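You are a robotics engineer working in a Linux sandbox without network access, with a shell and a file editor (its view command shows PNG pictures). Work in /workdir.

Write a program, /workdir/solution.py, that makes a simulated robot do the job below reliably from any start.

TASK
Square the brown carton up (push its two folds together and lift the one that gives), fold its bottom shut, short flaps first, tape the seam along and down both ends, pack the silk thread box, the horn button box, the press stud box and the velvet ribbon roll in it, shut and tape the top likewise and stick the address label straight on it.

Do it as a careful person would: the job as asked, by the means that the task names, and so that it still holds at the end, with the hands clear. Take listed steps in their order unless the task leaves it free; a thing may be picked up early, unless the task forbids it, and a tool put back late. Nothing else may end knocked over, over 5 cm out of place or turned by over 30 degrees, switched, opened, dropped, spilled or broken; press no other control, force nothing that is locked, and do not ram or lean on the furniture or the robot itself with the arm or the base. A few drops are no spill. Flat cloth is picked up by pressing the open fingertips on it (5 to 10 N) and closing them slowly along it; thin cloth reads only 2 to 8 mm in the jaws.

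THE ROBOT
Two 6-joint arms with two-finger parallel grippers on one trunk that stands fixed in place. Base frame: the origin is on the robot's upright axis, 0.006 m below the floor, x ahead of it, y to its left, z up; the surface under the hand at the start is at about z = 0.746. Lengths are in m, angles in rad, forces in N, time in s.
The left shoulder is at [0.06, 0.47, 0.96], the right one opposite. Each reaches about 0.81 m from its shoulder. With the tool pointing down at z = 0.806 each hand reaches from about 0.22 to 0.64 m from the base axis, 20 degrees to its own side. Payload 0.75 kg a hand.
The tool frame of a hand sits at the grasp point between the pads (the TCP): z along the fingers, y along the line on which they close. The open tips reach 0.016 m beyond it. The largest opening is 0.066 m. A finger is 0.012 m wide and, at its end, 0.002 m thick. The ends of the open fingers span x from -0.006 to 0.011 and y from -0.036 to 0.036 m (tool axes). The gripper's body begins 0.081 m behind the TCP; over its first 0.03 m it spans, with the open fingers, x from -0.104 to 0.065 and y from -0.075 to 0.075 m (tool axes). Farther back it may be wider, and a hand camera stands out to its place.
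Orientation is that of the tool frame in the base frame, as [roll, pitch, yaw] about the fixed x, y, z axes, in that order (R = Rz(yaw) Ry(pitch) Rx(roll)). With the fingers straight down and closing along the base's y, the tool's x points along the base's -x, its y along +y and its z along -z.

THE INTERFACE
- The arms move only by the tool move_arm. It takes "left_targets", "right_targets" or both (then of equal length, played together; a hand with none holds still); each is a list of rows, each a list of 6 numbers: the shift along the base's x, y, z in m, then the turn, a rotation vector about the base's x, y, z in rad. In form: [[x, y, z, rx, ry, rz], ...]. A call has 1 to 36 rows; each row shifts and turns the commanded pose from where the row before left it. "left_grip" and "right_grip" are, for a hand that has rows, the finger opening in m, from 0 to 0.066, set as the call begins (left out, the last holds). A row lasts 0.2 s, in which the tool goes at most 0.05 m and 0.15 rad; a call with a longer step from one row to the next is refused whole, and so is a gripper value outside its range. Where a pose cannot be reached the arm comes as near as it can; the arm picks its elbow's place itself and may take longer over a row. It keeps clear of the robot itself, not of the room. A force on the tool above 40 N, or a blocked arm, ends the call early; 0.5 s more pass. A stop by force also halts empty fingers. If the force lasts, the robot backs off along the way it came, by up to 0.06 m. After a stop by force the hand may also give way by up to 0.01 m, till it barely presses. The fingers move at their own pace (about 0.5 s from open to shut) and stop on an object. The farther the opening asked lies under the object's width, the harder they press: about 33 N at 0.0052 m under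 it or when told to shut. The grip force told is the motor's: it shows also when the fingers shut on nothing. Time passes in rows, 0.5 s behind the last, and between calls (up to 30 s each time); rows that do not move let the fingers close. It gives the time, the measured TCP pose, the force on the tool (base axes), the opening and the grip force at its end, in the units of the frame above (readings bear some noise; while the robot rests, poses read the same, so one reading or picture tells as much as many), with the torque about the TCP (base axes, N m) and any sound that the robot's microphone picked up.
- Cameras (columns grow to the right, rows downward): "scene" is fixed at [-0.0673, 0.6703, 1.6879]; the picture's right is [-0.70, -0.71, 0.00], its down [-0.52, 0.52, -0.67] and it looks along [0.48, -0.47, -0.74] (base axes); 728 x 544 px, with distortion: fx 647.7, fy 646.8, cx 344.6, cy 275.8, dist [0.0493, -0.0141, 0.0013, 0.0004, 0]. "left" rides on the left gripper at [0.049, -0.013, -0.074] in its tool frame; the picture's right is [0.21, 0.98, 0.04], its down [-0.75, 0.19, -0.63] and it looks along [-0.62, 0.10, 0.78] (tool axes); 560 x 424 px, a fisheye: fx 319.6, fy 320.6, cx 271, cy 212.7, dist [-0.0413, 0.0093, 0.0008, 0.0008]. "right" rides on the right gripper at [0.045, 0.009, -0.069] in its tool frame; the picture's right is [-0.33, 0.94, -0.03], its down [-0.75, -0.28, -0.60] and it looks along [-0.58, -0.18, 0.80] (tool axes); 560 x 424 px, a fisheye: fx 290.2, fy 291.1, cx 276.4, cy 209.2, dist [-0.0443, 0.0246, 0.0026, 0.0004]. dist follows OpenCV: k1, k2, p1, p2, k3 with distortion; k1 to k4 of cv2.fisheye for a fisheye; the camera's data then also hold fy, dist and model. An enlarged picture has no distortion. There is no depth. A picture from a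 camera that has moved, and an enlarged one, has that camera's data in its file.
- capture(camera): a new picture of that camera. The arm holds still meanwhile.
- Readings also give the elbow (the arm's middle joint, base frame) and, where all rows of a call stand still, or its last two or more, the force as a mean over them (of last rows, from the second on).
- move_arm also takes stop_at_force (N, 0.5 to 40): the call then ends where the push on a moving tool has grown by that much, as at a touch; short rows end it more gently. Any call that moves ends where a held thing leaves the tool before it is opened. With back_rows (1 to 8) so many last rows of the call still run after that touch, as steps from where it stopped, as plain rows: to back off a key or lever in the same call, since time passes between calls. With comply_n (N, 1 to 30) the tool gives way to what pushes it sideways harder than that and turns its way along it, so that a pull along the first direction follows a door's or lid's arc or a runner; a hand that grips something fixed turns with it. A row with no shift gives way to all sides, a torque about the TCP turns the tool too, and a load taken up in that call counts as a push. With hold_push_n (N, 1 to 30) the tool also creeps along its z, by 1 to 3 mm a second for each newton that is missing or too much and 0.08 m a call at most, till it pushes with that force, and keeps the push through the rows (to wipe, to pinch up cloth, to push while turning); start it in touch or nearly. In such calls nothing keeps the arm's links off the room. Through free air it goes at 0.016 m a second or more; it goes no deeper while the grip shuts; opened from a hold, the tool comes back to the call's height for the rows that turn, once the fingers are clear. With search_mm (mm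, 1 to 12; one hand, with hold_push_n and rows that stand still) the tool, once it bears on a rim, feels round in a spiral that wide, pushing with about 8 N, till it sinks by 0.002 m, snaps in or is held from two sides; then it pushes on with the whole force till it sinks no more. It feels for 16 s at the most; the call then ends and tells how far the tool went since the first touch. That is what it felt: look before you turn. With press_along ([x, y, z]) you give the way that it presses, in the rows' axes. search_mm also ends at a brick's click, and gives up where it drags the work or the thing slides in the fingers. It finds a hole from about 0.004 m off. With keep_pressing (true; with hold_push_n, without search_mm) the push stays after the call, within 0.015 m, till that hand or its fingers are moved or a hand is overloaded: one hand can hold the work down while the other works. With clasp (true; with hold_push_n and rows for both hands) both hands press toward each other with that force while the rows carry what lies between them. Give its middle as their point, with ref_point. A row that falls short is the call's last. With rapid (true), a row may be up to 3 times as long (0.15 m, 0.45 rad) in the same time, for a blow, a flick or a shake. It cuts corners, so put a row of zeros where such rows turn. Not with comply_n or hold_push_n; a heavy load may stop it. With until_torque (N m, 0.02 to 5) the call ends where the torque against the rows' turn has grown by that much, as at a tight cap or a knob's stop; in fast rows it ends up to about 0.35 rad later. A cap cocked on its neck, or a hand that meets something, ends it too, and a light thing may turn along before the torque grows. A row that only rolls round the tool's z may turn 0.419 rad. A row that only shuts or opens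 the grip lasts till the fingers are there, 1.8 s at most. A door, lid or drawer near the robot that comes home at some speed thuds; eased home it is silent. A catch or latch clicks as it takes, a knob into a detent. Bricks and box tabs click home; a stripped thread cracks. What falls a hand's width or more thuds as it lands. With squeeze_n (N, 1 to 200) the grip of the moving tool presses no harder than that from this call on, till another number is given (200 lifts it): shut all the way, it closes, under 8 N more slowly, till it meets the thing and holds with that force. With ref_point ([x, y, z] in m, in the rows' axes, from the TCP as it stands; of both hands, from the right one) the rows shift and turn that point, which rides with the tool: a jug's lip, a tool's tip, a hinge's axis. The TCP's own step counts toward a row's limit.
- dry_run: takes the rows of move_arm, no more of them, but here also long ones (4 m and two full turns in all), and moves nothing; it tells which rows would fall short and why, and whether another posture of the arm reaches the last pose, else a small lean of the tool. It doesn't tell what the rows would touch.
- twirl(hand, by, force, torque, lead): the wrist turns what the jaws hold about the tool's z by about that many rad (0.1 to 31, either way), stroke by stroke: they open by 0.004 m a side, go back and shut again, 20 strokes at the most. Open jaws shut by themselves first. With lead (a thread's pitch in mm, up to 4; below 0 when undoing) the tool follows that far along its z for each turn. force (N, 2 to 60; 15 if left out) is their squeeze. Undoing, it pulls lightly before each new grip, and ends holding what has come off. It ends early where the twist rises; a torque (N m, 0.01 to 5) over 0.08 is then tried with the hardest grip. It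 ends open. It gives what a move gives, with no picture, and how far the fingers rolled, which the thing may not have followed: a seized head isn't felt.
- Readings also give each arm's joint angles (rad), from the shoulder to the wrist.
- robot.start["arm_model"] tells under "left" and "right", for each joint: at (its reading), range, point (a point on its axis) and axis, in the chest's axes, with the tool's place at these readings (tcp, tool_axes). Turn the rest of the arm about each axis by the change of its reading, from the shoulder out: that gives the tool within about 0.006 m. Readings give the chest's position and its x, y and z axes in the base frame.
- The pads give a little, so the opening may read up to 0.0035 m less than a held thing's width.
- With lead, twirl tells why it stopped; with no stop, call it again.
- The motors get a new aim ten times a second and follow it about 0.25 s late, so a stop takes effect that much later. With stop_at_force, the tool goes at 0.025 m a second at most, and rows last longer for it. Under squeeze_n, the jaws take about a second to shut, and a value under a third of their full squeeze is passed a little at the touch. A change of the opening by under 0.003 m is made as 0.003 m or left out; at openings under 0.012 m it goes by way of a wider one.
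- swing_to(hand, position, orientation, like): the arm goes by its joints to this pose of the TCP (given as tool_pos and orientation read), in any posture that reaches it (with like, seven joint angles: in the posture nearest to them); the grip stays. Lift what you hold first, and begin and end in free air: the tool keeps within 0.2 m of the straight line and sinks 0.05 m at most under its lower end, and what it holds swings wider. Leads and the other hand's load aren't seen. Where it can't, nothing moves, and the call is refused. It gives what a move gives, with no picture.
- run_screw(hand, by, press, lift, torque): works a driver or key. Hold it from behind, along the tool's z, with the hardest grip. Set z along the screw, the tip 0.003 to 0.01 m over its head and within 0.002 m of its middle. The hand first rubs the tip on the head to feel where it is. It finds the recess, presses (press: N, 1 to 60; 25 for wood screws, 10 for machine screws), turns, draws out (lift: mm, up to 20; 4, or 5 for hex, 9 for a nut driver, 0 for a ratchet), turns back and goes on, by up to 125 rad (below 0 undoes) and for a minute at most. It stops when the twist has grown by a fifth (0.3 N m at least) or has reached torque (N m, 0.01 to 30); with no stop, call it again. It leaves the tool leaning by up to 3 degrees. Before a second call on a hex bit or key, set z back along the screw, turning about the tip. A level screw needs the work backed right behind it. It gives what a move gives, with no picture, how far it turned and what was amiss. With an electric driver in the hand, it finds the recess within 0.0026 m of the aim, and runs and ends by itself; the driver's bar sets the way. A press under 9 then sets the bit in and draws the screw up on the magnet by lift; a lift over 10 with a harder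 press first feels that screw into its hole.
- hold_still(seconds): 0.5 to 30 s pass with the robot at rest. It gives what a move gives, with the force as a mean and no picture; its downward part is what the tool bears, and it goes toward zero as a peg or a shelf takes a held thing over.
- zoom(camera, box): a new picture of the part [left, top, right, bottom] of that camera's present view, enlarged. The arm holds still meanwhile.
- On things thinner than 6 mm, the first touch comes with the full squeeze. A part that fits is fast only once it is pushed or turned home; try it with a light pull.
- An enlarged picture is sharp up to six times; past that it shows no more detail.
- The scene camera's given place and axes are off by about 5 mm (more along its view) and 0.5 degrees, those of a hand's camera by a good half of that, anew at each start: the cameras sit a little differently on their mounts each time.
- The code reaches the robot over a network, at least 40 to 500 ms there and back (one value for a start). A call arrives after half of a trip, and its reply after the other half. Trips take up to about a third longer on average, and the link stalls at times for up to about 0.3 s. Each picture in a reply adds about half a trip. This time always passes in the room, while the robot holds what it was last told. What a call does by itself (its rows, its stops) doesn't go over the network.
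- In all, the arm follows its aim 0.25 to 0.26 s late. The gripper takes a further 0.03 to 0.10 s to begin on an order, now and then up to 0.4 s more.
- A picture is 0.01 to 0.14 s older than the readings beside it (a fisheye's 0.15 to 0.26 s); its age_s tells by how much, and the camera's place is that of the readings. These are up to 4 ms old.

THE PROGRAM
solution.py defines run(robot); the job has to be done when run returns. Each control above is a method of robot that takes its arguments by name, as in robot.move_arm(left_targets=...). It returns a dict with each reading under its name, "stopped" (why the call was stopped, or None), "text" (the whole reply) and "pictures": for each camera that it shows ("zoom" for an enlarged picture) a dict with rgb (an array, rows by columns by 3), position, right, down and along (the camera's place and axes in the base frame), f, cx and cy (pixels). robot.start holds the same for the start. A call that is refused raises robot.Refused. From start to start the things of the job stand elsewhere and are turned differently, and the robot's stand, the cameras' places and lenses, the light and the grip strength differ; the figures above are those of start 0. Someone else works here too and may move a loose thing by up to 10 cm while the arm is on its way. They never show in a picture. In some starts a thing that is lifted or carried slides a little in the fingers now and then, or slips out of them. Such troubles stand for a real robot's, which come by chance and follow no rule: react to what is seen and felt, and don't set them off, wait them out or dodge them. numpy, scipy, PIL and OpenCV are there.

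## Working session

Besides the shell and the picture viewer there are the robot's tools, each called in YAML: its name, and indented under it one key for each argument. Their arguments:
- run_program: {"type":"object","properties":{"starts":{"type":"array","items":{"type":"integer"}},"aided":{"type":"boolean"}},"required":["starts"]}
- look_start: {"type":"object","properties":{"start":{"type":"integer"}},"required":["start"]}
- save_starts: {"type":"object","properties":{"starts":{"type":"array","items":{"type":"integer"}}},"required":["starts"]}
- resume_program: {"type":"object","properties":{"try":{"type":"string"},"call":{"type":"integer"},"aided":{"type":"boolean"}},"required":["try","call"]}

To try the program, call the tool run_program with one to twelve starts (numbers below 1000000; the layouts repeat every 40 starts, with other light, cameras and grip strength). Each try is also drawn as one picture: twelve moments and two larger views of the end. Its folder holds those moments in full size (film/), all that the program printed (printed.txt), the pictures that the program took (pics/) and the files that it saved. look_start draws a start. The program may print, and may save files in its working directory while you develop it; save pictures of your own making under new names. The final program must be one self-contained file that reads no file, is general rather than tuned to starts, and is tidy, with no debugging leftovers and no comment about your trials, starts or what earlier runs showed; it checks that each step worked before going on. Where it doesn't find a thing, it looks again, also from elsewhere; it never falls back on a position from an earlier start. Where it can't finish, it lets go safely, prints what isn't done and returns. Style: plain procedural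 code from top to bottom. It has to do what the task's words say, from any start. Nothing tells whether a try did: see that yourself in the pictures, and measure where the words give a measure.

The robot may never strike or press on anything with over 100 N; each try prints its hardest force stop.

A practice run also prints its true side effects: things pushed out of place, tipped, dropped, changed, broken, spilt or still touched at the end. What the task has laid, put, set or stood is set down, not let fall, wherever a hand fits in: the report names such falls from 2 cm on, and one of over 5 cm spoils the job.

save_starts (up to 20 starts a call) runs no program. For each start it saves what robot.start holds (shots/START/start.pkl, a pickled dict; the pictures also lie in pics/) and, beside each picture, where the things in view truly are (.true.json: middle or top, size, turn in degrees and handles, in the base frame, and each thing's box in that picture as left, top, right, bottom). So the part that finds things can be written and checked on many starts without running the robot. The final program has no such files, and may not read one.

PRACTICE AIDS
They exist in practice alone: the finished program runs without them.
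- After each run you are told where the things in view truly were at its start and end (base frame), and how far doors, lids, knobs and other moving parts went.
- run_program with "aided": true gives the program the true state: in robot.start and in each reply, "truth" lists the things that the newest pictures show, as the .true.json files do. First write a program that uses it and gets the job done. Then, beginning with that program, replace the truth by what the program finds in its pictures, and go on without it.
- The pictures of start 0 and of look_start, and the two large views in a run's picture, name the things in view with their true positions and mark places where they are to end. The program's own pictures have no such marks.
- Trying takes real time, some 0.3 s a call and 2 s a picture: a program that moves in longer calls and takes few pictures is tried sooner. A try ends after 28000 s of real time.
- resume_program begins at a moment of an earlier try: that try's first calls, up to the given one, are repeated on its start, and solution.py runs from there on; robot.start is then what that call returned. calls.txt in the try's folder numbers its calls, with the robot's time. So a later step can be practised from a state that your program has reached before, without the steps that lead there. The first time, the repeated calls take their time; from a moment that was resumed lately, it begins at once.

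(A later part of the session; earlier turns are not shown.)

```bash
cd /workdir && cat src/1_arm.py src/2_room.py
```

```text
import math
from contextlib import suppress
from itertools import groupby, product

import cv2
import numpy as np
from scipy import ndimage
from scipy.linalg import block_diag
from scipy.spatial import KDTree
from scipy.spatial.transform import Rotation

X, Y, Z = np.eye(3)
DEG = np.pi / 180
SIDES = ("left", "right")
SHOULDER = {"left": np.array([0.06, 0.47, 0.96]), "right": np.array([0.06, -0.47, 0.96])}
MIRROR = {"left": np.array([-1, 1, 1, -1, 1, -1]), "right": np.ones(6)}
UPPER, BEND, FORE, HAND = 0.30585, 0.19595, 0.3, 0.1997
LOW = np.array([-3.0, -1.75, 0.36, -3.0, -1.78, -3.0])
HIGH = np.array([3.0, 1.21, 3.05, 3.0, 2.16, 3.0])
STIFFNESS = np.array([150, 265, 227, 60, 100, 10])
TIP = np.array([0.002, 0, 0.016])

BASE = {side: (SHOULDER[side], np.eye(3)) for side in SIDES}
ZERO = {side: np.zeros(6) for side in SIDES}
S = {}


class Trouble(Exception):
    """A step can't be done, or didn't work."""


class Cramped(Trouble):
    """No way of doing a step leaves the arms room."""


# ---------------------------------------------------------------- geometry

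def unit(v):
    v = np.asarray(v, float)
    return v / np.linalg.norm(v)


def rot(v):
    x, y, z = v
    a = math.sqrt(x * x + y * y + z * z) + 1e-12
    k = np.array([[0, -z, y], [z, 0, -x], [-y, x, 0]]) / a
    return np.eye(3) + math.sin(a) * k + (1 - math.cos(a)) * k @ k


def rotvec(m):
    return Rotation.from_matrix(m).as_rotvec()


def frame(z, x):
    """Tool axes with the fingers along z and the camera's side toward x."""
    z = unit(z)
    x = unit(x - np.dot(x, z) * z)
    return np.column_stack([x, np.cross(z, x), z])


def spin(axis, degrees):
    return rot(axis * degrees * DEG)


def tool(tilt, heading, roll):
    """Tool axes that are tilted from straight down toward a heading; at roll 0 the camera is underneath."""
    return spin(Z, heading) @ spin(Y, 180 - tilt) @ spin(Z, roll)


def heading_of(v):
    return math.atan2(v[1], v[0]) / DEG


# ---------------------------------------------------------------- arms
# A pose is (place of the fingertips' middle, tool axes). BASE and ZERO hold where each arm truly stands
# and what its joint readings lack, as far as the cameras have shown.

def chain(q, shoulder, axes):
    """Elbow, wrist, fingertips and tool axes at these joint angles."""
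    base = axes @ rot(Z * q[0])
    elbow = shoulder + base @ rot(Y * (q[1] + BEND)) @ Z * UPPER
    arm = base @ rot(Y * (q[1] + q[2]))
    wrist = elbow + arm @ Z * FORE
    m = arm @ rot(Z * q[3]) @ rot(Y * q[4]) @ rot(Z * q[5])
    return elbow, wrist, wrist + m @ (Z * HAND + TIP), m


def forward(side, q):
    return chain(q, *BASE[side])


def as_read(side, q):
    """The pose that the robot takes the hand to have at these joint angles."""
    return chain(q - ZERO[side], SHOULDER[side], np.eye(3))[2:]


def arm_angles(wrist):
    """The first three joint angles for the wrist at a place, counted from the shoulder."""
    d = np.linalg.norm(wrist)
    e = math.acos((d * d - UPPER ** 2 - FORE ** 2) / (2 * UPPER * FORE))
    lift = math.acos(wrist[2] / d) - math.atan2(FORE * math.sin(e), UPPER + FORE * math.cos(e))
    return math.atan2(wrist[1], wrist[0]), lift - BEND, e + BEND


def within_range(side, q):
    return min((q - ZERO[side] - LOW).min(), (HIGH + ZERO[side] - q).min())


def posture(side, p, m, bend=0):
    """The joint angles that reach a pose, with the wrist bent down (1), up (-1) or either way; or None."""
    shoulder, axes = BASE[side]
    wrist = (p - m @ (Z * HAND + TIP) - shoulder) @ axes
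    if not 0.05 < np.linalg.norm(wrist) < UPPER + FORE:
        return None
    q0, q1, q2 = arm_angles(wrist)
    n = (axes @ rot(Z * q0) @ rot(Y * (q1 + q2))).T @ m
    for s in [bend] if bend else (1, -1):
        q = np.array([q0, q1, q2, math.atan2(s * n[1, 2], s * n[0, 2]),
                      s * math.atan2(math.hypot(n[0, 2], n[1, 2]), n[2, 2]), math.atan2(s * n[2, 1], -s * n[2, 0])])
        if within_range(side, q) > 0:
            return q
    return None


def next_posture(side, p, m, last):
    """The joint angles for a pose that the arm comes to from others without a jump, or None.
    Where the wrist is all but straight, it goes on with the lesser twist."""
    found = []
    for bend in (np.sign(last[4]), -np.sign(last[4])):
        q = posture(side, p, m, bend)
        if q is not None and (np.abs(q - last).max() < 1.6 or abs(q[4]) + abs(last[4]) < 0.3 and np.abs(q - last).max() < 3):
            found.append(q)
            if abs(q[4]) + abs(last[4]) > 0.1:
                break
    return min(found, key=lambda q: abs(q[3]), default=None)


def joints(side):
    return np.delete(np.array(S["reply"][side + "_joint angles"], float), 2) * MIRROR[side] + ZERO[side]


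def pose(side):
    return forward(side, joints(side))[2:]


def aim(side):
    """Where the hand was last sent."""
    return S[side]["aim"]


def width(side):
    return S["reply"][side + "_grip_width"]


def reset_aim(side):
    """Take up the arm from where it stopped."""
    q, drag = joints(side), np.zeros(6)
    S[side] = dict(sent=as_read(side, q + lead(side, q, drag)), aim=pose(side), q=q, drag=drag, trim=np.zeros(6), known=False)


def lead(side, q, drag):
    """By how much the joints must be led to make up for their sag and friction."""
    r = np.linalg.norm((forward(side, q)[1] - SHOULDER[side])[:2]) - 0.45
    sag = np.array([0, 24 + 62 * r, 6.3, 0, 0, 0])
    friction = np.array([3.4, 20 + 35 * r, 9 + 10 * r, 4, 5, 4])
    return (friction * drag - sag) / 1000


def pushing(side, p, m, force):
    """The pose to aim at so that the fingertips, held up at p, push with a force."""
    q = posture(side, p, m)
    if q is None:
        return p, m
    torque = np.array([(forward(side, q + d)[2] - p) @ force for d in np.eye(6) * 1e-5]) / 1e-5
    return forward(side, np.clip(q + torque / STIFFNESS, LOW + ZERO[side] + 0.001, HIGH + ZERO[side] - 0.001))[2:]


def step_between(a, b):
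    return np.r_[(b[0] - b[1] @ TIP) - (a[0] - a[1] @ TIP), rotvec(b[1] @ a[1].T)]


def advance(side, arm, q):
    """Move an arm's aim on to these joint angles, and give the row that leads there."""
    drag = np.clip(arm["drag"] + (q - arm["q"]) / 0.002, -1, 1)
    trim = arm["trim"] * np.exp(-np.abs(q - arm["q"]).max() / 0.5)
    sent = as_read(side, np.clip(q + lead(side, q, drag) + trim, LOW - 0.04 + ZERO[side], HIGH + 0.005 + ZERO[side]))
    row = step_between(arm["sent"], sent)
    arm.update(sent=sent, aim=forward(side, q)[2:], q=q, drag=drag, trim=trim)
    return row


def drive(routes, **options):
    """Take arms through lists of joint angles."""
    arms = {s: dict(S[s]) for s in routes}
    rows = {s: [] for s in routes}
    for qs in zip(*routes.values()):
        steps = {s: advance(s, arms[s], q) for s, q in zip(routes, qs)}
        parts = 1 + int(max(max(np.linalg.norm(v[:3]) / 0.049, np.linalg.norm(v[3:]) / 0.149) for v in steps.values()))
        for s in routes:
            rows[s] += [(steps[s] / parts).tolist()] * parts
    for i in range(0, max(map(len, rows.values())), 36):
        S["reply"] = S["robot"].move_arm(**{s + "_targets": rows[s][i:i + 36] for s in routes}, **options)
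        if S["reply"]["stopped"] or "out of reach" in S["reply"]["text"]:
            for s in SIDES if S["reply"]["stopped"] else routes:
                if s in routes or s not in S["pinned"] or S["reply"][s + "_contact_force"][2] < 15:
                    reset_aim(s)
            raise Trouble(S["reply"]["stopped"] or "a hand fell short")
    for s, arm in arms.items():
        if arm["q"][4] * joints(s)[4] < -0.01:
            arm["q"] = joints(s)
    S.update(arms)


def move(left=None, right=None, step=0.025, turn=0.12, **options):
    """Take one hand or both straight through lists of poses."""
    ways = {s: [aim(s), *way] for s, way in zip(SIDES, (left, right)) if way is not None}
    routes = {s: [S[s]["q"]] for s in ways}
    for legs in zip(*(zip(way, way[1:]) for way in ways.values())):
        legs = [(p0, m0, p - p0, rotvec(m @ m0.T)) for (p0, m0), (p, m) in legs]
        n = 1 + int(max(max(np.linalg.norm(dp) / step, np.linalg.norm(dm) / turn) for _, _, dp, dm in legs))
        for (s, (p, m, dp, dm)), k in product(zip(ways, legs), np.arange(1, n + 1) / n):
            q = next_posture(s, p + k * dp, rot(k * dm) @ m, routes[s][-1])
            if q is None:
                raise Trouble(f"the {s} hand can't reach {np.round(p + k * dp, 3)}")
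            routes[s].append(q)
    drive({s: route[1:] for s, route in routes.items()}, **options)


def go(side, p, m=None, **options):
    move(**{side: [(p, aim(side)[1] if m is None else m)]}, **options)


def shift(side, by, **options):
    go(side, aim(side)[0] + by, **options)


def grip(side, opening, **options):
    move(**{side: [aim(side)] * 3, side + "_grip": opening}, **options)
    return width(side)


def settle(*sides, within=0.0025):
    """In free air, take out what is left between the aim and the reading."""
    for _ in range(2):
        off = [s for s in sides if np.linalg.norm(aim(s)[0] - pose(s)[0]) > within]
        if not off:
            return
        for s in off:
            arm = S[s]
            arm["trim"] = np.clip(arm["trim"] + arm["q"] - joints(s), -0.08, 0.08)
            arm["q"] = joints(s)
        move(**{s: [aim(s)] for s in off})


def take_up(side, q=None):
    """Swing a free hand to joint angles, or to where it is; after that its commanded pose is known."""
    q = joints(side) if q is None else q
    p, m = as_read(side, q)
    S["reply"] = S["robot"].swing_to(hand=side, position=(p - m @ TIP).tolist(),
                                     orientation=Rotation.from_matrix(m).as_euler("xyz").tolist(),
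                                     like=np.insert((q - ZERO[side]) * MIRROR[side], 2, 0).tolist())
    reset_aim(side)
    if S["reply"]["stopped"]:
        raise Trouble(S["reply"]["stopped"])
    S[side].update(sent=(p, m), aim=forward(side, q)[2:], drag=np.array([0, 1, 0.6, 0, 0, 0]), known=True)


def pin(side, p, m, force):
    """Press down on a spot, and keep pressing."""
    way = [] if side in S["pinned"] else [(p, m)]
    S["pinned"][side] = p, m
    move(**{side: way + [pushing(side, p, m, -Z * force)]}, step=0.008)


def unpin(side):
    p, m = S["pinned"].pop(side)
    move(**{side: [(p, m), (p + Z * 0.018, m), (p + Z * 0.025 - m[:, 2] * 0.03, m)]}, step=0.008)


def wait(seconds):
    while seconds > 0:
        S["reply"] = S["robot"].hold_still(seconds=float(np.clip(seconds, 0.5, 30)))
        seconds -= 30


# ---------------------------------------------------------------- room to move
# A block is (middle, axes, half sizes). S["room"] names lists of blocks; S["held"] has those in each hand.

def block(o, m, low, high):
    """A block from two corners, in mm along the axes m from o."""
    low, high = np.array(low) / 1000, np.array(high) / 1000
    return o + m @ (low + high) / 2, m, (high - low) / 2


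def moved(blocks, p, m):
    return [(p + m @ c, m @ k, half) for c, k, half in blocks]


STAND = [block(np.zeros(3), np.eye(3), *corners) for corners in (
    ((-300, -610, 775), (182, 610, 820)), ((-290, -50, 820), (-180, 50, 1600)),
    ((0, 415, 820), (115, 525, 960)), ((0, -525, 820), (115, -415, 960)),
    ((0, 415, 820), (148, 525, 885)), ((0, -525, 820), (148, -415, 885)))]
BODY = [block(-TIP, np.eye(3), *corners) for corners in (
    ((-26, -76, -98), (30, 76, -73)), ((-34, -25, -185), (25, 25, -98)), ((-110, -25, -137), (-34, 25, -93)),
    ((30, -28, -92), (68, 28, -62)), ((-45, -45, -245), (45, 45, -180)))]
FINGER = np.array([(x, y, z) for z, xs, ys in (
    (16, (-4, 8), (0, 2)), (0, (-8, 12), (1, 9)), (-15, (-13, 17), (2, 16)), (-30, (-19, 24), (4, 23)),
    (-45, (-24, 35), (6, 27)), (-60, (-16, 26), (6, 27))) for x in xs for y in ys]) / 1000 - TIP
FINGER = np.vstack([FINGER, (FINGER[4:] + FINGER[:-4]) / 2])


def fingers(opening):
    finger = FINGER + Y * opening / 2
    return np.vstack([finger, finger * [1, -1, 1]])


def forearm(side, q):
    return block(forward(side, q)[0], rot(Z * q[0]) @ rot(Y * (q[1] + q[2])), (-35, -40, -30), (35, 40, 300))


def upper_arm(side, q):
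    return block(SHOULDER[side], rot(Z * q[0]) @ rot(Y * q[1]), (-35, -45, -40), (35, 45, 340))


def arm_blocks(side, q, opening):
    wide = opening * 500
    jaws = [block(-TIP, np.eye(3), (low, -thick - wide, back), (high, thick + wide, front))
            for low, high, thick, back, front in ((-24, 35, 27, -73, -28), (-16, 20, 19, -28, -5), (-7, 11, 8, -5, 16))]
    return moved(BODY + jaws + S["held"][side], *forward(side, q)[2:]) + [forearm(side, q)]


def distance(points, blocks):
    """The least distance of points from blocks; below zero inside one."""
    if not blocks or not len(points):
        return 1.0
    c, m, half = (np.array(v) for v in zip(*blocks))
    d = np.abs((points - c[:, None]) @ m) - half[:, None]
    deep = d.max(-1).min()
    return deep if deep < 0 else math.sqrt((np.maximum(d, 0) ** 2).sum(-1).min())


def apart(some, others):
    """The least gap between two lists of blocks, by their separating axes; below zero if they overlap."""
    if not some or not others:
        return 1.0
    c, m, a = (np.array(v)[:, None] for v in zip(*some))
    d, k, b = (np.array(v)[None] for v in zip(*others))
    r, t = m.swapaxes(2, 3) @ k, m.swapaxes(2, 3) @ (d - c)[..., None]
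    a, b, s = a[..., None], b[:, :, None], np.abs(r) + 1e-6
    u, v = [1, 2, 0], [2, 0, 1]
    faces = np.maximum(np.abs(t) - a - (s * b).sum(3, keepdims=True),
                       np.abs((t * r).sum(2, keepdims=True)) - b - (s * a).sum(2, keepdims=True))
    edges = (np.abs(t[:, :, v] * r[:, :, u] - t[:, :, u] * r[:, :, v]) - a[:, :, u] * s[:, :, v] - a[:, :, v] * s[:, :, u]
             - b[..., u] * s[..., v] - b[..., v] * s[..., u]) / np.sqrt(np.maximum(1 - r * r, 1e-16))
    return np.maximum(faces, edges).max((2, 3)).min()


def other(side):
    return SIDES[side == "left"]


def blocks_but(*names):
    return [b for name, blocks in S["room"].items() if name not in names for b in blocks]


def clearance(side, q, opening, touch=(), skip=(), near=(), beside=()):
    """The room round an arm. Its fingers and load may meet what touch names and the blocks near;
    beside are the other arm's blocks."""
    p, m = forward(side, q)[2:]
    tips, body, load = p + fingers(opening) @ m.T, [*moved(BODY, p, m), forearm(side, q)], moved(S["held"][side], p, m)
    untouched, robot = blocks_but(*touch, *skip), [(c, k, half + 0.01) for c, k, half in (*STAND, *beside)]
    return min(distance(tips, untouched + robot), apart(load, untouched + robot), apart(body, [*blocks_but(*skip), *near, *robot]),
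               apart(body[:4] + load, [upper_arm(side, q)]))


def slack(side, q):
    """How far the joints are from their ends and the wrist from straight, as a length to compare with a clearance."""
    return min(within_range(side, q), abs(q[4]) - 0.1) * 0.1


def postures(side, poses):
    """The least slack and the joint angles along poses. The wrist bends the way that takes less turning, if it can."""
    found = [(-1.0, [])]
    for bend in (1, -1):
        qs = []
        for at in poses:
            q = next_posture(side, *at, qs[-1]) if qs else posture(side, *at, bend)
            if q is None:
                break
            qs.append(q)
        else:
            found.append((min(slack(side, q) if q[4] * bend > 0 else -0.01 for q in qs), qs))
    return max(found, key=lambda f: min(f[0], 0.02) - 0.0001 * sum(abs(q[3]) for q in f[1][:1]))


def margin(side, poses, opening=0.0, near=None, **options):
    """The least room that an arm has along poses; below zero if it can't go there."""
    least, qs = postures(side, poses)
    for q, blocks in zip(qs, near or [()] * len(qs)):
        least = min(least, clearance(side, q, opening, near=blocks, **options))
        if least < -0.005:
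            break
    return least


def resting(side):
    """The blocks of an arm where it is."""
    return arm_blocks(side, joints(side), width(side))


def choose(what, options, score, enough=0.015, least=0.002):
    """The first option that leaves enough room, or else the one that leaves most."""
    best, most = None, least
    for option in options:
        room = score(option)
        if room > most:
            best, most = option, room
        if room >= enough:
            break
    if best is None:
        raise Cramped(f"there is no room to {what}")
    return best


def choose_pair(what, options, way, score, opening=0.0, enough=0.015):
    """An option for each hand, such that both have room and their ways keep apart."""
    good = {}
    for side in SIDES:
        good[side] = []
        for option in options[side]:
            room = min(score(side, option), enough)
            if room > 0:
                good[side].append((room, option, postures(side, way(side, option))[1]))
            if sum(found[0] >= enough for found in good[side]) >= 25:
                break

    def together(pair):
        left, right = pair
        apart = min(clearance("left", a, 0.0, skip=S["room"], beside=arm_blocks("right", b, opening))
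                    for a, b in zip(left[2], right[2]))
        return min(left[0], right[0], apart)

    ranked = [list(enumerate(sorted(good[side], key=lambda found: -found[0])[:25])) for side in SIDES]
    pairs = sorted(product(*ranked), key=lambda pair: pair[0][0] + pair[1][0])
    left, right = choose(what, ((a[1], b[1]) for a, b in pairs), together, enough)
    return {"left": left[1], "right": right[1]}


def hold(side, name=None, blocks=(), at=None):
    """Note what a hand carries, from its blocks in the room while the hand is at a pose."""
    p, m = at or pose(side)
    S["load"][side], S["held"][side] = name, moved(blocks, -m.T @ p, m.T)


def travel(side, way, opening=None):
    """Go through free air to the first of some poses, by a detour if the direct line is too tight."""
    if not S[side]["known"]:
        with suppress(S["robot"].Refused):
            take_up(side)
    ahead = postures(side, way)[1] or postures(side, way[:1])[1]
    if not ahead:
        raise Trouble(f"the {side} hand can't reach {np.round(way[0][0], 3)}")
    start, end = S[side]["q"], ahead[0]
    beside = resting(other(side))
    wide = max(width(side), opening or 0)
    ends = [(q, clearance(side, q, wide, beside=beside) - 0.004) for q in (start, end)]

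    def route(vias):
        stops = [start]
        for q in (*vias, end):
            if q[4] * stops[-1][4] < 0:
                straight = q + (stops[-1] - q) * q[4] / (q[4] - stops[-1][4])
                stops += [straight + np.eye(6)[4] * math.copysign(0.2, bend) for bend in (-q[4], q[4])]
            stops.append(q)
        return [q for a, b in zip(stops, stops[1:]) for q in np.linspace(a, b, int(np.abs(b - a).max() / 0.08) + 2)[1:]]

    def spare(qs):
        least = 1.0
        for q in qs[::3] + qs[1::3] + qs[2::3]:
            wanted = min(0.035, *(room + 0.04 * np.abs(q - e).max() for e, room in ends))
            least = min(least, clearance(side, q, wide, beside=beside) - wanted)
            if least < -0.015:
                break
        return least

    def raised(q, by):
        wrist = forward(side, q)[1] - SHOULDER[side] + Z * by
        return np.r_[arm_angles(wrist * min(1, 0.56 / np.linalg.norm(wrist))), q[3:]]

    def detours():
        yield []
        for by in (0.05, 0.1, 0.17, 0.25, 0.35):
            yield [raised((start + end) / 2, by)]
            yield [raised(start, by), raised(end, by)]
            yield [q - np.eye(6)[1] * 2 * by for q in (start, end)]
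        random = np.random.default_rng(0)
        for spread in np.linspace(0.2, 0.9, 200):
            vias = [np.clip(raised(q, 0.12) + random.normal(0, spread, 6) * [0.5, 0.5, 0.5, 1, 0.6, 1], LOW + 0.15, HIGH - 0.15)
                    for q in (start, end)]
            if all(abs(q[4]) > 0.2 for q in vias):
                yield vias

    qs = choose(f"move the {side} hand", map(route, detours()), spare, enough=0, least=-0.015)
    # The wrist passes through straight by its bend alone; a swing does that more surely than rows.
    for _, part in groupby([q for q in qs[:-1] if abs(q[4]) > 0.15] + qs[-1:], lambda q: q[4] > 0):
        part = list(part)
        if part[0][4] * S[side]["q"][4] < 0:
            with suppress(S["robot"].Refused):
                take_up(side, part[0])
        drive({side: part}, **({} if opening is None else {side + "_grip": opening}))
```

```bash
cd /workdir && cat src/3_things.py; sed -n 1,330p src/4_sight.py
```

```text
# ---------------------------------------------------------------- the things of the job
# The standing carton has x across the seam, y along it and z up, from the middle of its walls.
# Its walls and upper flaps count round from +x; a flap's angle is 0 upright and 90 shut.

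BOARD = np.array([0.18, 0.43])
HALF = np.array([0.0765, 0.1065])
HINGE = np.array([0.0505, 0.0465])
FLAP, CARD = 0.075, 0.0035
LID = HINGE[0] + CARD / 2
FLAPS = ("far flap", "left flap", "near flap", "right flap")
CARTON = ("walls", *FLAPS)
GOODS = {"silk thread box": (85, 45, 32), "horn button box": (60, 48, 30), "press stud box": (70, 42, 26),
         "velvet ribbon roll": (52, 52, 28)}
HANDLE, ROLLER, ROLLER_RADIUS = np.array([-0.03, -0.017, 0.016]), np.array([0.141, -0.051, 0.029]), 0.012
GUN_GRASP = tool(36, 0, 180)


def wall_frame(c, k, i, shear):
    """The middle of a wall, and axes with x out of its outer face and z up."""
    return c + k @ spin(Z, 90 * i + shear * (1 - i % 2)) @ X * HALF[i % 2], k @ spin(Z, 90 * i + shear * (i % 2))


def flap_frame(c, k, i, angle):
    """The middle of a flap's crease, and axes with x out of its outer face and z toward its edge."""
    o, m = wall_frame(c, k, i, S["shear"])
    return o + m[:, 2] * HINGE[i % 2], m @ spin(Y, -angle)


def flap_block(c, k, i, angle):
    wide = HALF[1 - i % 2] * 1000 - 1
    return block(*flap_frame(c, k, i, angle), (-2, -wide, 0), (2, wide, FLAP * 1000))


def note_carton(c, k, flaps, shear=0.0):
    S.update(carton=(c, k), flaps=list(flaps), shear=shear)
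    wide, high, depth = 1000 * HALF[::-1], 1000 * HINGE, 1000 * (c - S["board"][0])[2]
    S["room"]["walls"] = [block(*wall_frame(c, k, i, shear), (-2, -wide[i % 2], -depth), (2, wide[i % 2], high[i % 2]))
                          for i in range(4)]
    for i, name in enumerate(FLAPS):
        S["room"][name] = [flap_block(c, k, i, flaps[i])]


def note_flaps(angles):
    note_carton(*S["carton"], [angles.get(i, a) for i, a in enumerate(S["flaps"])], S["shear"])


def flat_block(o, k):
    return block(o, k, (-126, -362, 0), (126, 0, 12))


def tube_block(c, k):
    return c, k, np.r_[HALF + CARD / 2, HINGE[0] + FLAP]


def closed_block(c, k):
    return block(c, k, (-79, -109, -126), (79, 109, 53))


def gun_blocks(g, m):
    return [block(g, m, *corners) for corners in (
        ((-20, -24, 0), (90, 40, 58)), ((3, -47, 0), (67, 63, 58)), ((-153, -32, 12), (-20, -2, 46)),
        ((60, -63, 0), (153, -25, 58)))]


def note_lying_gun(g, m):
    S["gun"], S["room"]["gun"] = (g, m), gun_blocks(g, m)


def ground(p):
    """The place under a point, on the board or on the table beside it."""
    o, b = S["board"]
    return np.r_[p[:2], o[2] - 0.012 * np.any(np.abs((p - o) @ b)[:2] > BOARD)]


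# ---------------------------------------------------------------- cameras
# S["errors"] has, for each camera, its shift and turn on its mount; for a hand's camera there follow
# its arm's joint offsets and the shift and turn of that arm's base.

PART = {"left": slice(0, 18), "right": slice(18, 36), "scene": slice(36, 42)}
ARM_SPREAD = np.array([3, 3, 3, 4, 4, 4, 15, 7, 7, 35, 30, 30, 3, 2, 2, 5, 6, 1]) / 1000
ERROR_SPREAD = np.r_[ARM_SPREAD, ARM_SPREAD, [0.007] * 3, [0.009] * 3]
STRAY = np.repeat([0.0007, 0.002], 3)


def note_errors(errors):
    S["errors"] = errors
    for side in SIDES:
        e = errors[PART[side]]
        ZERO[side], BASE[side] = e[6:12], (SHOULDER[side] + e[12:15], rot(e[15:]))


def placed(camera, errors):
    """A camera with the place and axes that follow from these errors."""
    name, (p, m), (o, b) = camera["name"], camera["mount"], (np.zeros(3), np.eye(3))
    e = errors[PART[name]]
    if name in SIDES:
        o, b = chain(camera["joints"] + e[6:12], SHOULDER[name] + e[12:15], rot(e[15:]))[2:]
    return dict(camera, position=o + b @ (p + e[:3]), axes=b @ rot(e[3:6]) @ m)


def prepared(name, picture):
    """A picture with its camera's true place, its slopes of brightness, and what the robot hides in it."""
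    p, m = np.array(picture["position"]), np.column_stack([picture[axis] for axis in ("right", "down", "along")])
    camera = dict(picture, name=name, mount=(p, m), robot=STAND + [upper_arm(side, joints(side)) for side in SIDES])
    free = np.ones(picture["rgb"].shape[:2], np.float32)
    for side in SIDES:
        if side != name:
            camera["robot"] += arm_blocks(side, joints(side), width(side))
            continue
        o, b = as_read(side, joints(side))
        camera.update(mount=((p - o) @ b, b.T @ m), joints=joints(side) - ZERO[side])
        for finger in np.split(fingers(width(side)), 2):
            cv2.fillConvexPoly(free, cv2.convexHull(project(dict(camera, axes=m), o + finger @ b.T).astype(np.int32)), 0)
    camera["free"] = cv2.erode(free, np.ones((13, 13)), borderValue=0)
    camera["shade"] = np.log(cv2.GaussianBlur(np.float32(picture["rgb"]), (0, 0), 1.0) + 15)
    camera["slopes"] = [cv2.Sobel(camera["shade"], -1, *order) / 8 * camera["free"][..., None] for order in ((1, 0), (0, 1))]
    return placed(camera, S["errors"])


def look(*names, at=None, span=0.2):
    """New pictures of these cameras, and an enlarged one of the scene round a point if it is in view."""
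    wait(0.5)
    cameras = [prepared(name, S["robot"].capture(camera=name)["pictures"][name]) for name in names]
    if at is not None:
        scene = S["scene"]
        size, middle = np.array(scene["free"].shape[::-1]), project(scene, at)
        half = size / size[1] * min(size[1] / 2, span * scene["f"] / np.linalg.norm(at - scene["position"]))
        if np.all(middle > 0) and np.all(middle < size):
            middle = np.clip(middle, half, size - half)
            box = np.r_[middle - half, middle + half].astype(int).tolist()
            cameras.append(prepared("scene", S["robot"].zoom(camera="scene", box=box)["pictures"]["zoom"]))
    return cameras


def project(camera, points):
    x, y, z = np.moveaxis((points - camera["position"]) @ camera["axes"], -1, 0)
    k = camera.get("dist")
    if camera.get("model") == "fisheye":
        r = np.hypot(x, y) + 1e-12
        t = np.minimum(np.arctan2(r, z), 1.5)
        s = t * (1 + k[0] * t ** 2 + k[1] * t ** 4 + k[2] * t ** 6 + k[3] * t ** 8) / r
        x, y = x * s, y * s
    else:
        x, y = x / np.maximum(z, 1e-3), y / np.maximum(z, 1e-3)
        if k is not None:
            r = np.minimum(x * x + y * y, 1.2)
            s = 1 + k[0] * r + k[1] * r ** 2 + k[4] * r ** 3
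            x, y = x * s + 2 * k[2] * x * y + k[3] * (r + 2 * x * x), y * s + k[2] * (r + 2 * y * y) + 2 * k[3] * x * y
    return np.stack([camera["cx"] + camera["f"] * x, camera["cy"] + camera.get("fy", camera["f"]) * y], -1)


def sample(image, pixels):
    return cv2.remap(image, pixels.astype(np.float32), None, cv2.INTER_LINEAR)


# ---------------------------------------------------------------- fitting edges to pictures
# Edges are an array of short strokes, each a pair of points.

RED, BLUE = 0, 2


def strokes(*chains):
    """Edges along chains of corners, which are given in mm."""
    found = []
    for corners in map(np.array, chains):
        for a, b in zip(corners, corners[1:]):
            n = max(1, round(np.linalg.norm(b - a) / 7))
            found.append((a + np.outer((np.arange(n) + 0.5) / n, b - a))[:, None] + np.outer([0, 1], unit(b - a)))
    return np.vstack(found) / 1000


def hidden(eye, points, blocks):
    """Which points lie behind blocks."""
    if not blocks:
        return np.zeros(len(points), bool)
    c, m, half = (np.array(v) for v in zip(*blocks))
    start, ray = (eye - c[:, None]) @ m, (points - eye) @ m + 1e-12
    ends = (-half[:, None] - start) / ray, (half[:, None] - start) / ray
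    enter, leave = np.minimum(*ends).max(-1), np.maximum(*ends).min(-1)
    return ((enter < leave) & (leave > 0) & (enter < 1 - 0.007 / np.linalg.norm(points - eye, axis=1))).any(0)


def in_view(camera, points, blocks):
    free = sample(camera["free"], project(camera, points)[None])[0] > 0.9
    return free & ~hidden(camera["position"], points, [*blocks, *camera["robot"]])


def trace(camera, edges):
    """Where strokes lie in a picture, and their normals there."""
    pixels, ahead = project(camera, edges).swapaxes(0, 1)
    return pixels, (ahead - pixels)[:, ::-1] * [-1, 1] / np.linalg.norm(ahead - pixels, axis=1, keepdims=True)


def crossings(camera, pixels, normals, reach, rising):
    """How clearly an edge crosses each normal, from 0 to 1, at each pixel within reach.
    If a colour channel is named as rising, it must get brighter along the normal."""
    places = pixels[:, None] + normals[:, None] * np.arange(-reach, reach + 1)[:, None]
    gx, gy = (sample(slope, places) for slope in camera["slopes"])
    nx, ny = normals.T[..., None, None]
    across, along = gx * nx + gy * ny, gy * nx - gx * ny
    steep = np.abs(across).max(-1) if rising is None else across[..., rising]
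    clear = np.maximum(steep - 1.5 * np.abs(along).max(-1), 0) * (steep >= ndimage.maximum_filter1d(steep, 3))
    return clear / (clear + (0.04 if rising else 0.012))


def fit(model, mean, cov, rising=None, rounds=3):
    """Bring edges onto those in the pictures. model(values) lists (camera, edges, hiding blocks) for each picture;
    mean and cov tell what is known of the values. Gives the new mean and cov, and how clearly each stroke was found."""
    root, random, n = np.linalg.cholesky(cov), np.random.default_rng(0), len(mean)
    u, info, found = np.zeros(n), np.eye(n), np.zeros(1)
    for scope, thin in ((1, 3), (0.3, 1), (0.1, 1))[:rounds]:
        views, *nudged = (model(mean + root @ (u + d)) for d in np.vstack([np.zeros(n), np.eye(n) * 0.01]))
        rows, traced = [], []
        for i, (camera, edges, blocks) in enumerate(views):
            seen = np.flatnonzero(in_view(camera, edges[::thin, 0], blocks)) * thin
            if len(seen):
                pixels, normals = trace(camera, edges[seen])
                rows.append(np.column_stack([((project(v[i][0], v[i][1][seen, 0]) - pixels) * normals).sum(1) * 100 for v in nudged]))
                traced.append((camera, pixels, normals))
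        if not rows:
            break
        slope = np.vstack(rows)
        reach = int(min(90, 8 + 2.5 * scope * np.percentile(np.linalg.norm(slope, axis=1), 90)))
        clear = np.vstack([crossings(*t, reach, rising) for t in traced])
        peaks = np.argsort(-clear)[:, :8]
        clear, peaks = np.take_along_axis(clear, peaks, 1), peaks - reach
        steps, each = np.arange(-reach, reach + 1)[:, None], np.arange(len(slope))
        tries = random.normal(0, scope, (2000, n)) * np.linspace(0, 1.6, 2000)[:, None] ** 0.5

        def look_up(table):
            return table[each, np.clip(np.rint(tries @ slope.T), -reach, reach).astype(int) + reach]

        for blur, keep in ((reach / 10 + 1.5, 40), (reach / 25 + 1.5, 16), (1.2, 8)):
            near = clear[:, None] * np.exp(-0.5 * np.float32((peaks[:, None] - steps) / blur) ** 2)
            pull, weight = np.take_along_axis(peaks, near.argmax(2), 1), near.max(2)
            weight[:, [0, -1]] = 0
            for _ in range(4):
                tries = tries[np.argsort(((tries + u) ** 2).sum(1) - 2 * look_up(weight).sum(1))[:keep]]
                weighted = look_up(weight)[:, None] * slope.T / (2 * blur) ** 2
                infos = weighted @ slope + np.eye(n)
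                tries = np.linalg.solve(infos, weighted @ look_up(pull)[..., None] - u[:, None])[..., 0]
        u, info, found = u + tries[0], infos[0], look_up(weight)[0]
    return mean + root @ u, root @ np.linalg.inv(info) @ root.T, found


def oblong(x, y, z, middle=(0, 0)):
    return [(middle[0] + i * x, middle[1] + j * y, z) for i, j in ((1, 1), (-1, 1), (-1, -1), (1, -1), (1, 1))]


def circle(radius, z, middle=(0, 0)):
    return [(middle[0] + radius * math.cos(a), middle[1] + radius * math.sin(a), z) for a in np.linspace(0, 2 * np.pi, 37)]


def put(edges, o, m):
    return o + edges @ m.T


# These two have the dark board to their left. The flat carton is counted from the middle of its left fold.
BOARD_EDGES = strokes(oblong(*BOARD * 1000, 0), oblong(*BOARD * 1000, -12))
FLAT_EDGES = strokes([(126, -4, 6), (126, -146, 8)], [(126.5, -154, 13), (126.5, -356, 13)], [(0, 1.5, 7), (46, 1.5, 7)],
                     [(54, -2.3, 7.5), (120, -2.3, 7.5)], [(120, -357, 13), (54, -357, 13)], [(46, -361, 12.5), (0, -361, 12.5)],
                     [(120, -147.3, 12.5), (54, -147.3, 12.5)], [(54, -152.6, 13), (120, -152.6, 13)])
FLAT_EDGES = np.vstack([FLAT_EDGES, FLAT_EDGES[:, ::-1] * [-1, 1, 1]])


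def standing(v):
    """A place and level axes from x, y, z and a turn."""
    return np.array(v[:3]), rot(Z * v[3])


def best_fit(model, seeds, cov, rising=None):
    """The best fit from several first guesses."""
    fits = sorted((fit(model, seed, cov, rising, 1) for seed in seeds), key=lambda f: -(f[2] - 0.2).sum())
    return max((fit(model, f[0], cov, rising) for f in fits[:3]), key=lambda f: (f[2] - 0.2).sum())


def match(views):
    """How well edges lie on those in the pictures as they are. Of strokes that cover each other only one counts."""
    total = 0.0
    for camera, edges, blocks in views:
        seen = in_view(camera, edges[:, 0], blocks)
        if seen.any():
            pixels, normals = trace(camera, edges[seen])
            i, j = KDTree(pixels).query_pairs(7, output_type="ndarray").T
            covered = j[(j - i > 3) & (np.abs(((pixels[i] - pixels[j]) * normals[i]).sum(1)) < 3) & (np.abs((normals[i] * normals[j]).sum(1)) > 0.95)]
            gains = crossings(camera, pixels, normals, 3, None)[:, 1:-1].max(1) - 0.25
            total += gains.sum() - gains[np.unique(covered)].clip(0).sum()
    return total


# ---------------------------------------------------------------- finding things
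# A shape gives a thing's edges and blocks from its x, y, z, turn and further values.
# A hue is a direction in the plane of red against green and blue against green.

EYE, GAZE = np.array([0.045, 0, -0.087]), unit([-0.45, 0, 0.9])
HUES = dict(zip(GOODS, np.array([(0.22, 0.3), (-0.24, -0.33), (-0.12, 0.26), (0.8, -0.15)])))
CREAM = np.array([0.04, -0.11])
HUB = np.array([0.036, 0.0087, 0.027])
GUN_FACE = strokes(circle(54.2, 54.3, HUB * 1000), circle(37.8, 54.3, HUB * 1000), oblong(65, 11, 42.8, (-87, -17.7)))
GUN_EDGES = np.vstack([GUN_FACE, strokes(circle(54.2, 4, HUB * 1000)[2:17], circle(12, 55, ROLLER * 1000)[::4], oblong(65, 11, 13.5, (-87, -17.7)),
                                         [(138, -47, 1), (70, 23, 1), (-39, 23, 1), (-39, -33, 1), (135, -54, 1)])])
GUN_CORES = [block(np.zeros(3), np.eye(3), (-151, -28, 16), (-23, -7, 41)),
             *((HUB, spin(Z, turn), np.array([0.039, 0.039, 0.025])) for turn in (0, 30, 60))]
GUN_RESTS = (np.eye(3), spin(Y, -21.3) @ spin(X, -90), spin(Y, -6.7) @ spin(X, 90), spin(Y, -4.3) @ spin(X, -179.9))
LABEL_EDGES = strokes(oblong(57, 38, 0))
FLAP_EDGES = [strokes([(0, -y, 4), (0, -y, 75), (0, y, 75), (0, y, 4)]) for y in (104, 74)]
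WALL_EDGES = [[strokes([(1, -y, z), (1, y, z), (1, y, -low), (1, -y, -low)]) for y, z, low in walls]
              for walls in (((107, 50.5, 52), (77, 46.5, 50)), ((107, 50.5, 125.5), (77, 46.5, 123)))]


def watch(side, target, far, turn=0, tilts=(20, 10, 30, 0)):
    """Take a free hand to where its camera sees a point from its own side."""
    heading = heading_of(target - SHOULDER[side]) + turn
    poses = ((target - m @ (EYE + GAZE * (far + more)), m) for more in (0, 0.06, -0.06, 0.12) for m in (
        tool(tilt, heading + swing, 0) for swing, tilt in product((0, 20, -20, 40, -40), tilts)))
    travel(side, [choose("look", poses, lambda at: margin(side, [at], 0.066, beside=resting(other(side))))], 0.066)


def rest(*sides):
    """Take hands out of the way, to where they overlook the work place."""
    for side in sides:
        watch(side, S["place"][0] + Z * 0.02, 0.55 if side == "left" else 0.38)


def chroma(camera, points):
    shade = sample(camera["shade"], project(camera, points))
    return shade[..., ::2] - shade[..., 1:2] - S["cast"][camera["name"]]


def tinted(camera, points, hue):
    tint = chroma(camera, points)
    return tint @ unit(hue) > np.maximum(0.45 * np.linalg.norm(hue), 0.9 * np.linalg.norm(tint, axis=2))


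def cream_tops(cameras, hue, around, blocks):
    """The likeliest places, level with a point and round it, of a cream top on something that has a hue."""
    grid = around + np.moveaxis(np.mgrid[-0.3:0.3:0.005, -0.6:0.6:0.005, :1], 0, -1)[:, :, 0]
    cream, tint = np.zeros((2, *grid.shape[:2]))
    for camera in cameras:
        seen = in_view(camera, grid.reshape(-1, 3), blocks).reshape(tint.shape)
        bright = sample(camera["shade"], project(camera, grid))[..., 1] > np.percentile(camera["shade"][..., 1], 99) - 0.5
        cream += seen & bright & (np.linalg.norm(chroma(camera, grid) - CREAM, axis=2) < 0.16)
        tint += seen & ~bright & tinted(camera, grid, hue)
    cream = ndimage.gaussian_filter(cream, 3.5) - ndimage.gaussian_filter(cream, 8)
    votes = cream * np.minimum(ndimage.gaussian_filter(tint, 5), 0.1)
    peaks = (cream == ndimage.maximum_filter(cream, 7)) & (votes > 0.001)
    return grid[peaks][np.argsort(-votes[peaks])[:4]]


def round_about(mean):
    return [np.r_[mean[:4] + [x, y, 0, turn], mean[4:]] for x, y, turn in
            product(np.arange(-0.09, 0.1, 0.045), np.arange(-0.09, 0.1, 0.045), (-0.25, 0, 0.25))]


def shown(cameras, shape, blocks):
    """The model of a shape in pictures, among other blocks."""
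    def model(v):
        edges, own = shape(v)
        return [(camera, edges, [*own, *blocks]) for camera in cameras]
    return model


def looks(what, target, *sides, span=0.2):
    """Pictures of a place: first from where the hands are, then with these free hands taken elsewhere."""
    yield look(*SIDES, at=target, span=span)
    for far, turn in ((0.3, 0), (0.36, 40), (0.42, -40)):
        for side in sides:
            watch(side, target, far + 0.12 * (len(sides) - 1) * (side == "left"), turn)
        yield look(*SIDES, at=target, span=span + 0.1)
    raise Trouble(f"the {what} can't be found")


def locate(what, shape, mean, spread, least, own, *sides, rising=None):
    """Fit a shape where it is thought to be, or else round about; own names its blocks in the room."""
    for cameras in looks(what, shape(mean)[0].mean((0, 1)), *sides):
        for seeds in ([mean], round_about(mean)):
            v, _, found = best_fit(shown(cameras, shape, blocks_but("leaflet", "board", *own)), seeds, np.diag(spread) ** 2, rising)
            if found.mean() > least and len(found) > 30:
                return v


def table_model(cameras, flat):
    """The board, and the flat carton if asked, as the cameras see them. The values are the errors,
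    the board's place and turn, the carton's x, y and turn, and a stray shift and turn of the camera."""
    def model(v):
        edges = [put(BOARD_EDGES, *standing(v[42:46]))] + [put(FLAT_EDGES, *standing(v[[46, 47, 44, 48]]))] * flat
        errors = v[:42] + np.tile(np.r_[v[49:], np.zeros(12)], 3)[:42]
        board = block(*standing(v[42:46]), (-179, -429, -12), (179, 429, 0))
        return [(placed(camera, errors), np.vstack(edges), [board]) for camera in cameras]
    return model


def find_board():
    """First values for the table's model, from a look over the whole table."""
    middle = np.array([0.45, -0.2, 0.752])
    cov = np.diag(np.r_[ERROR_SPREAD, 0.025, 0.025, 0.01, 0.05, 0.02, 0.02, 0.08, STRAY] ** 2)
    watch("left", middle + Y * 0.25, 0.45, tilts=(0, 10))
    watch("right", middle - Y * 0.05, 0.5, -30, (0, 10))
    for cameras in looks("board with the flat carton", middle, *SIDES, span=1):
        seeds = (np.r_[S["errors"], middle + [x, y, 0], turn, np.zeros(9)] for x, y, turn in
                 product(np.arange(-0.09, 0.1, 0.06), np.arange(-0.3, 0.25, 0.06), np.arange(-0.3, 0.31, 0.12)))
        v = best_fit(table_model(cameras, False), seeds, cov, RED)[0]
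```

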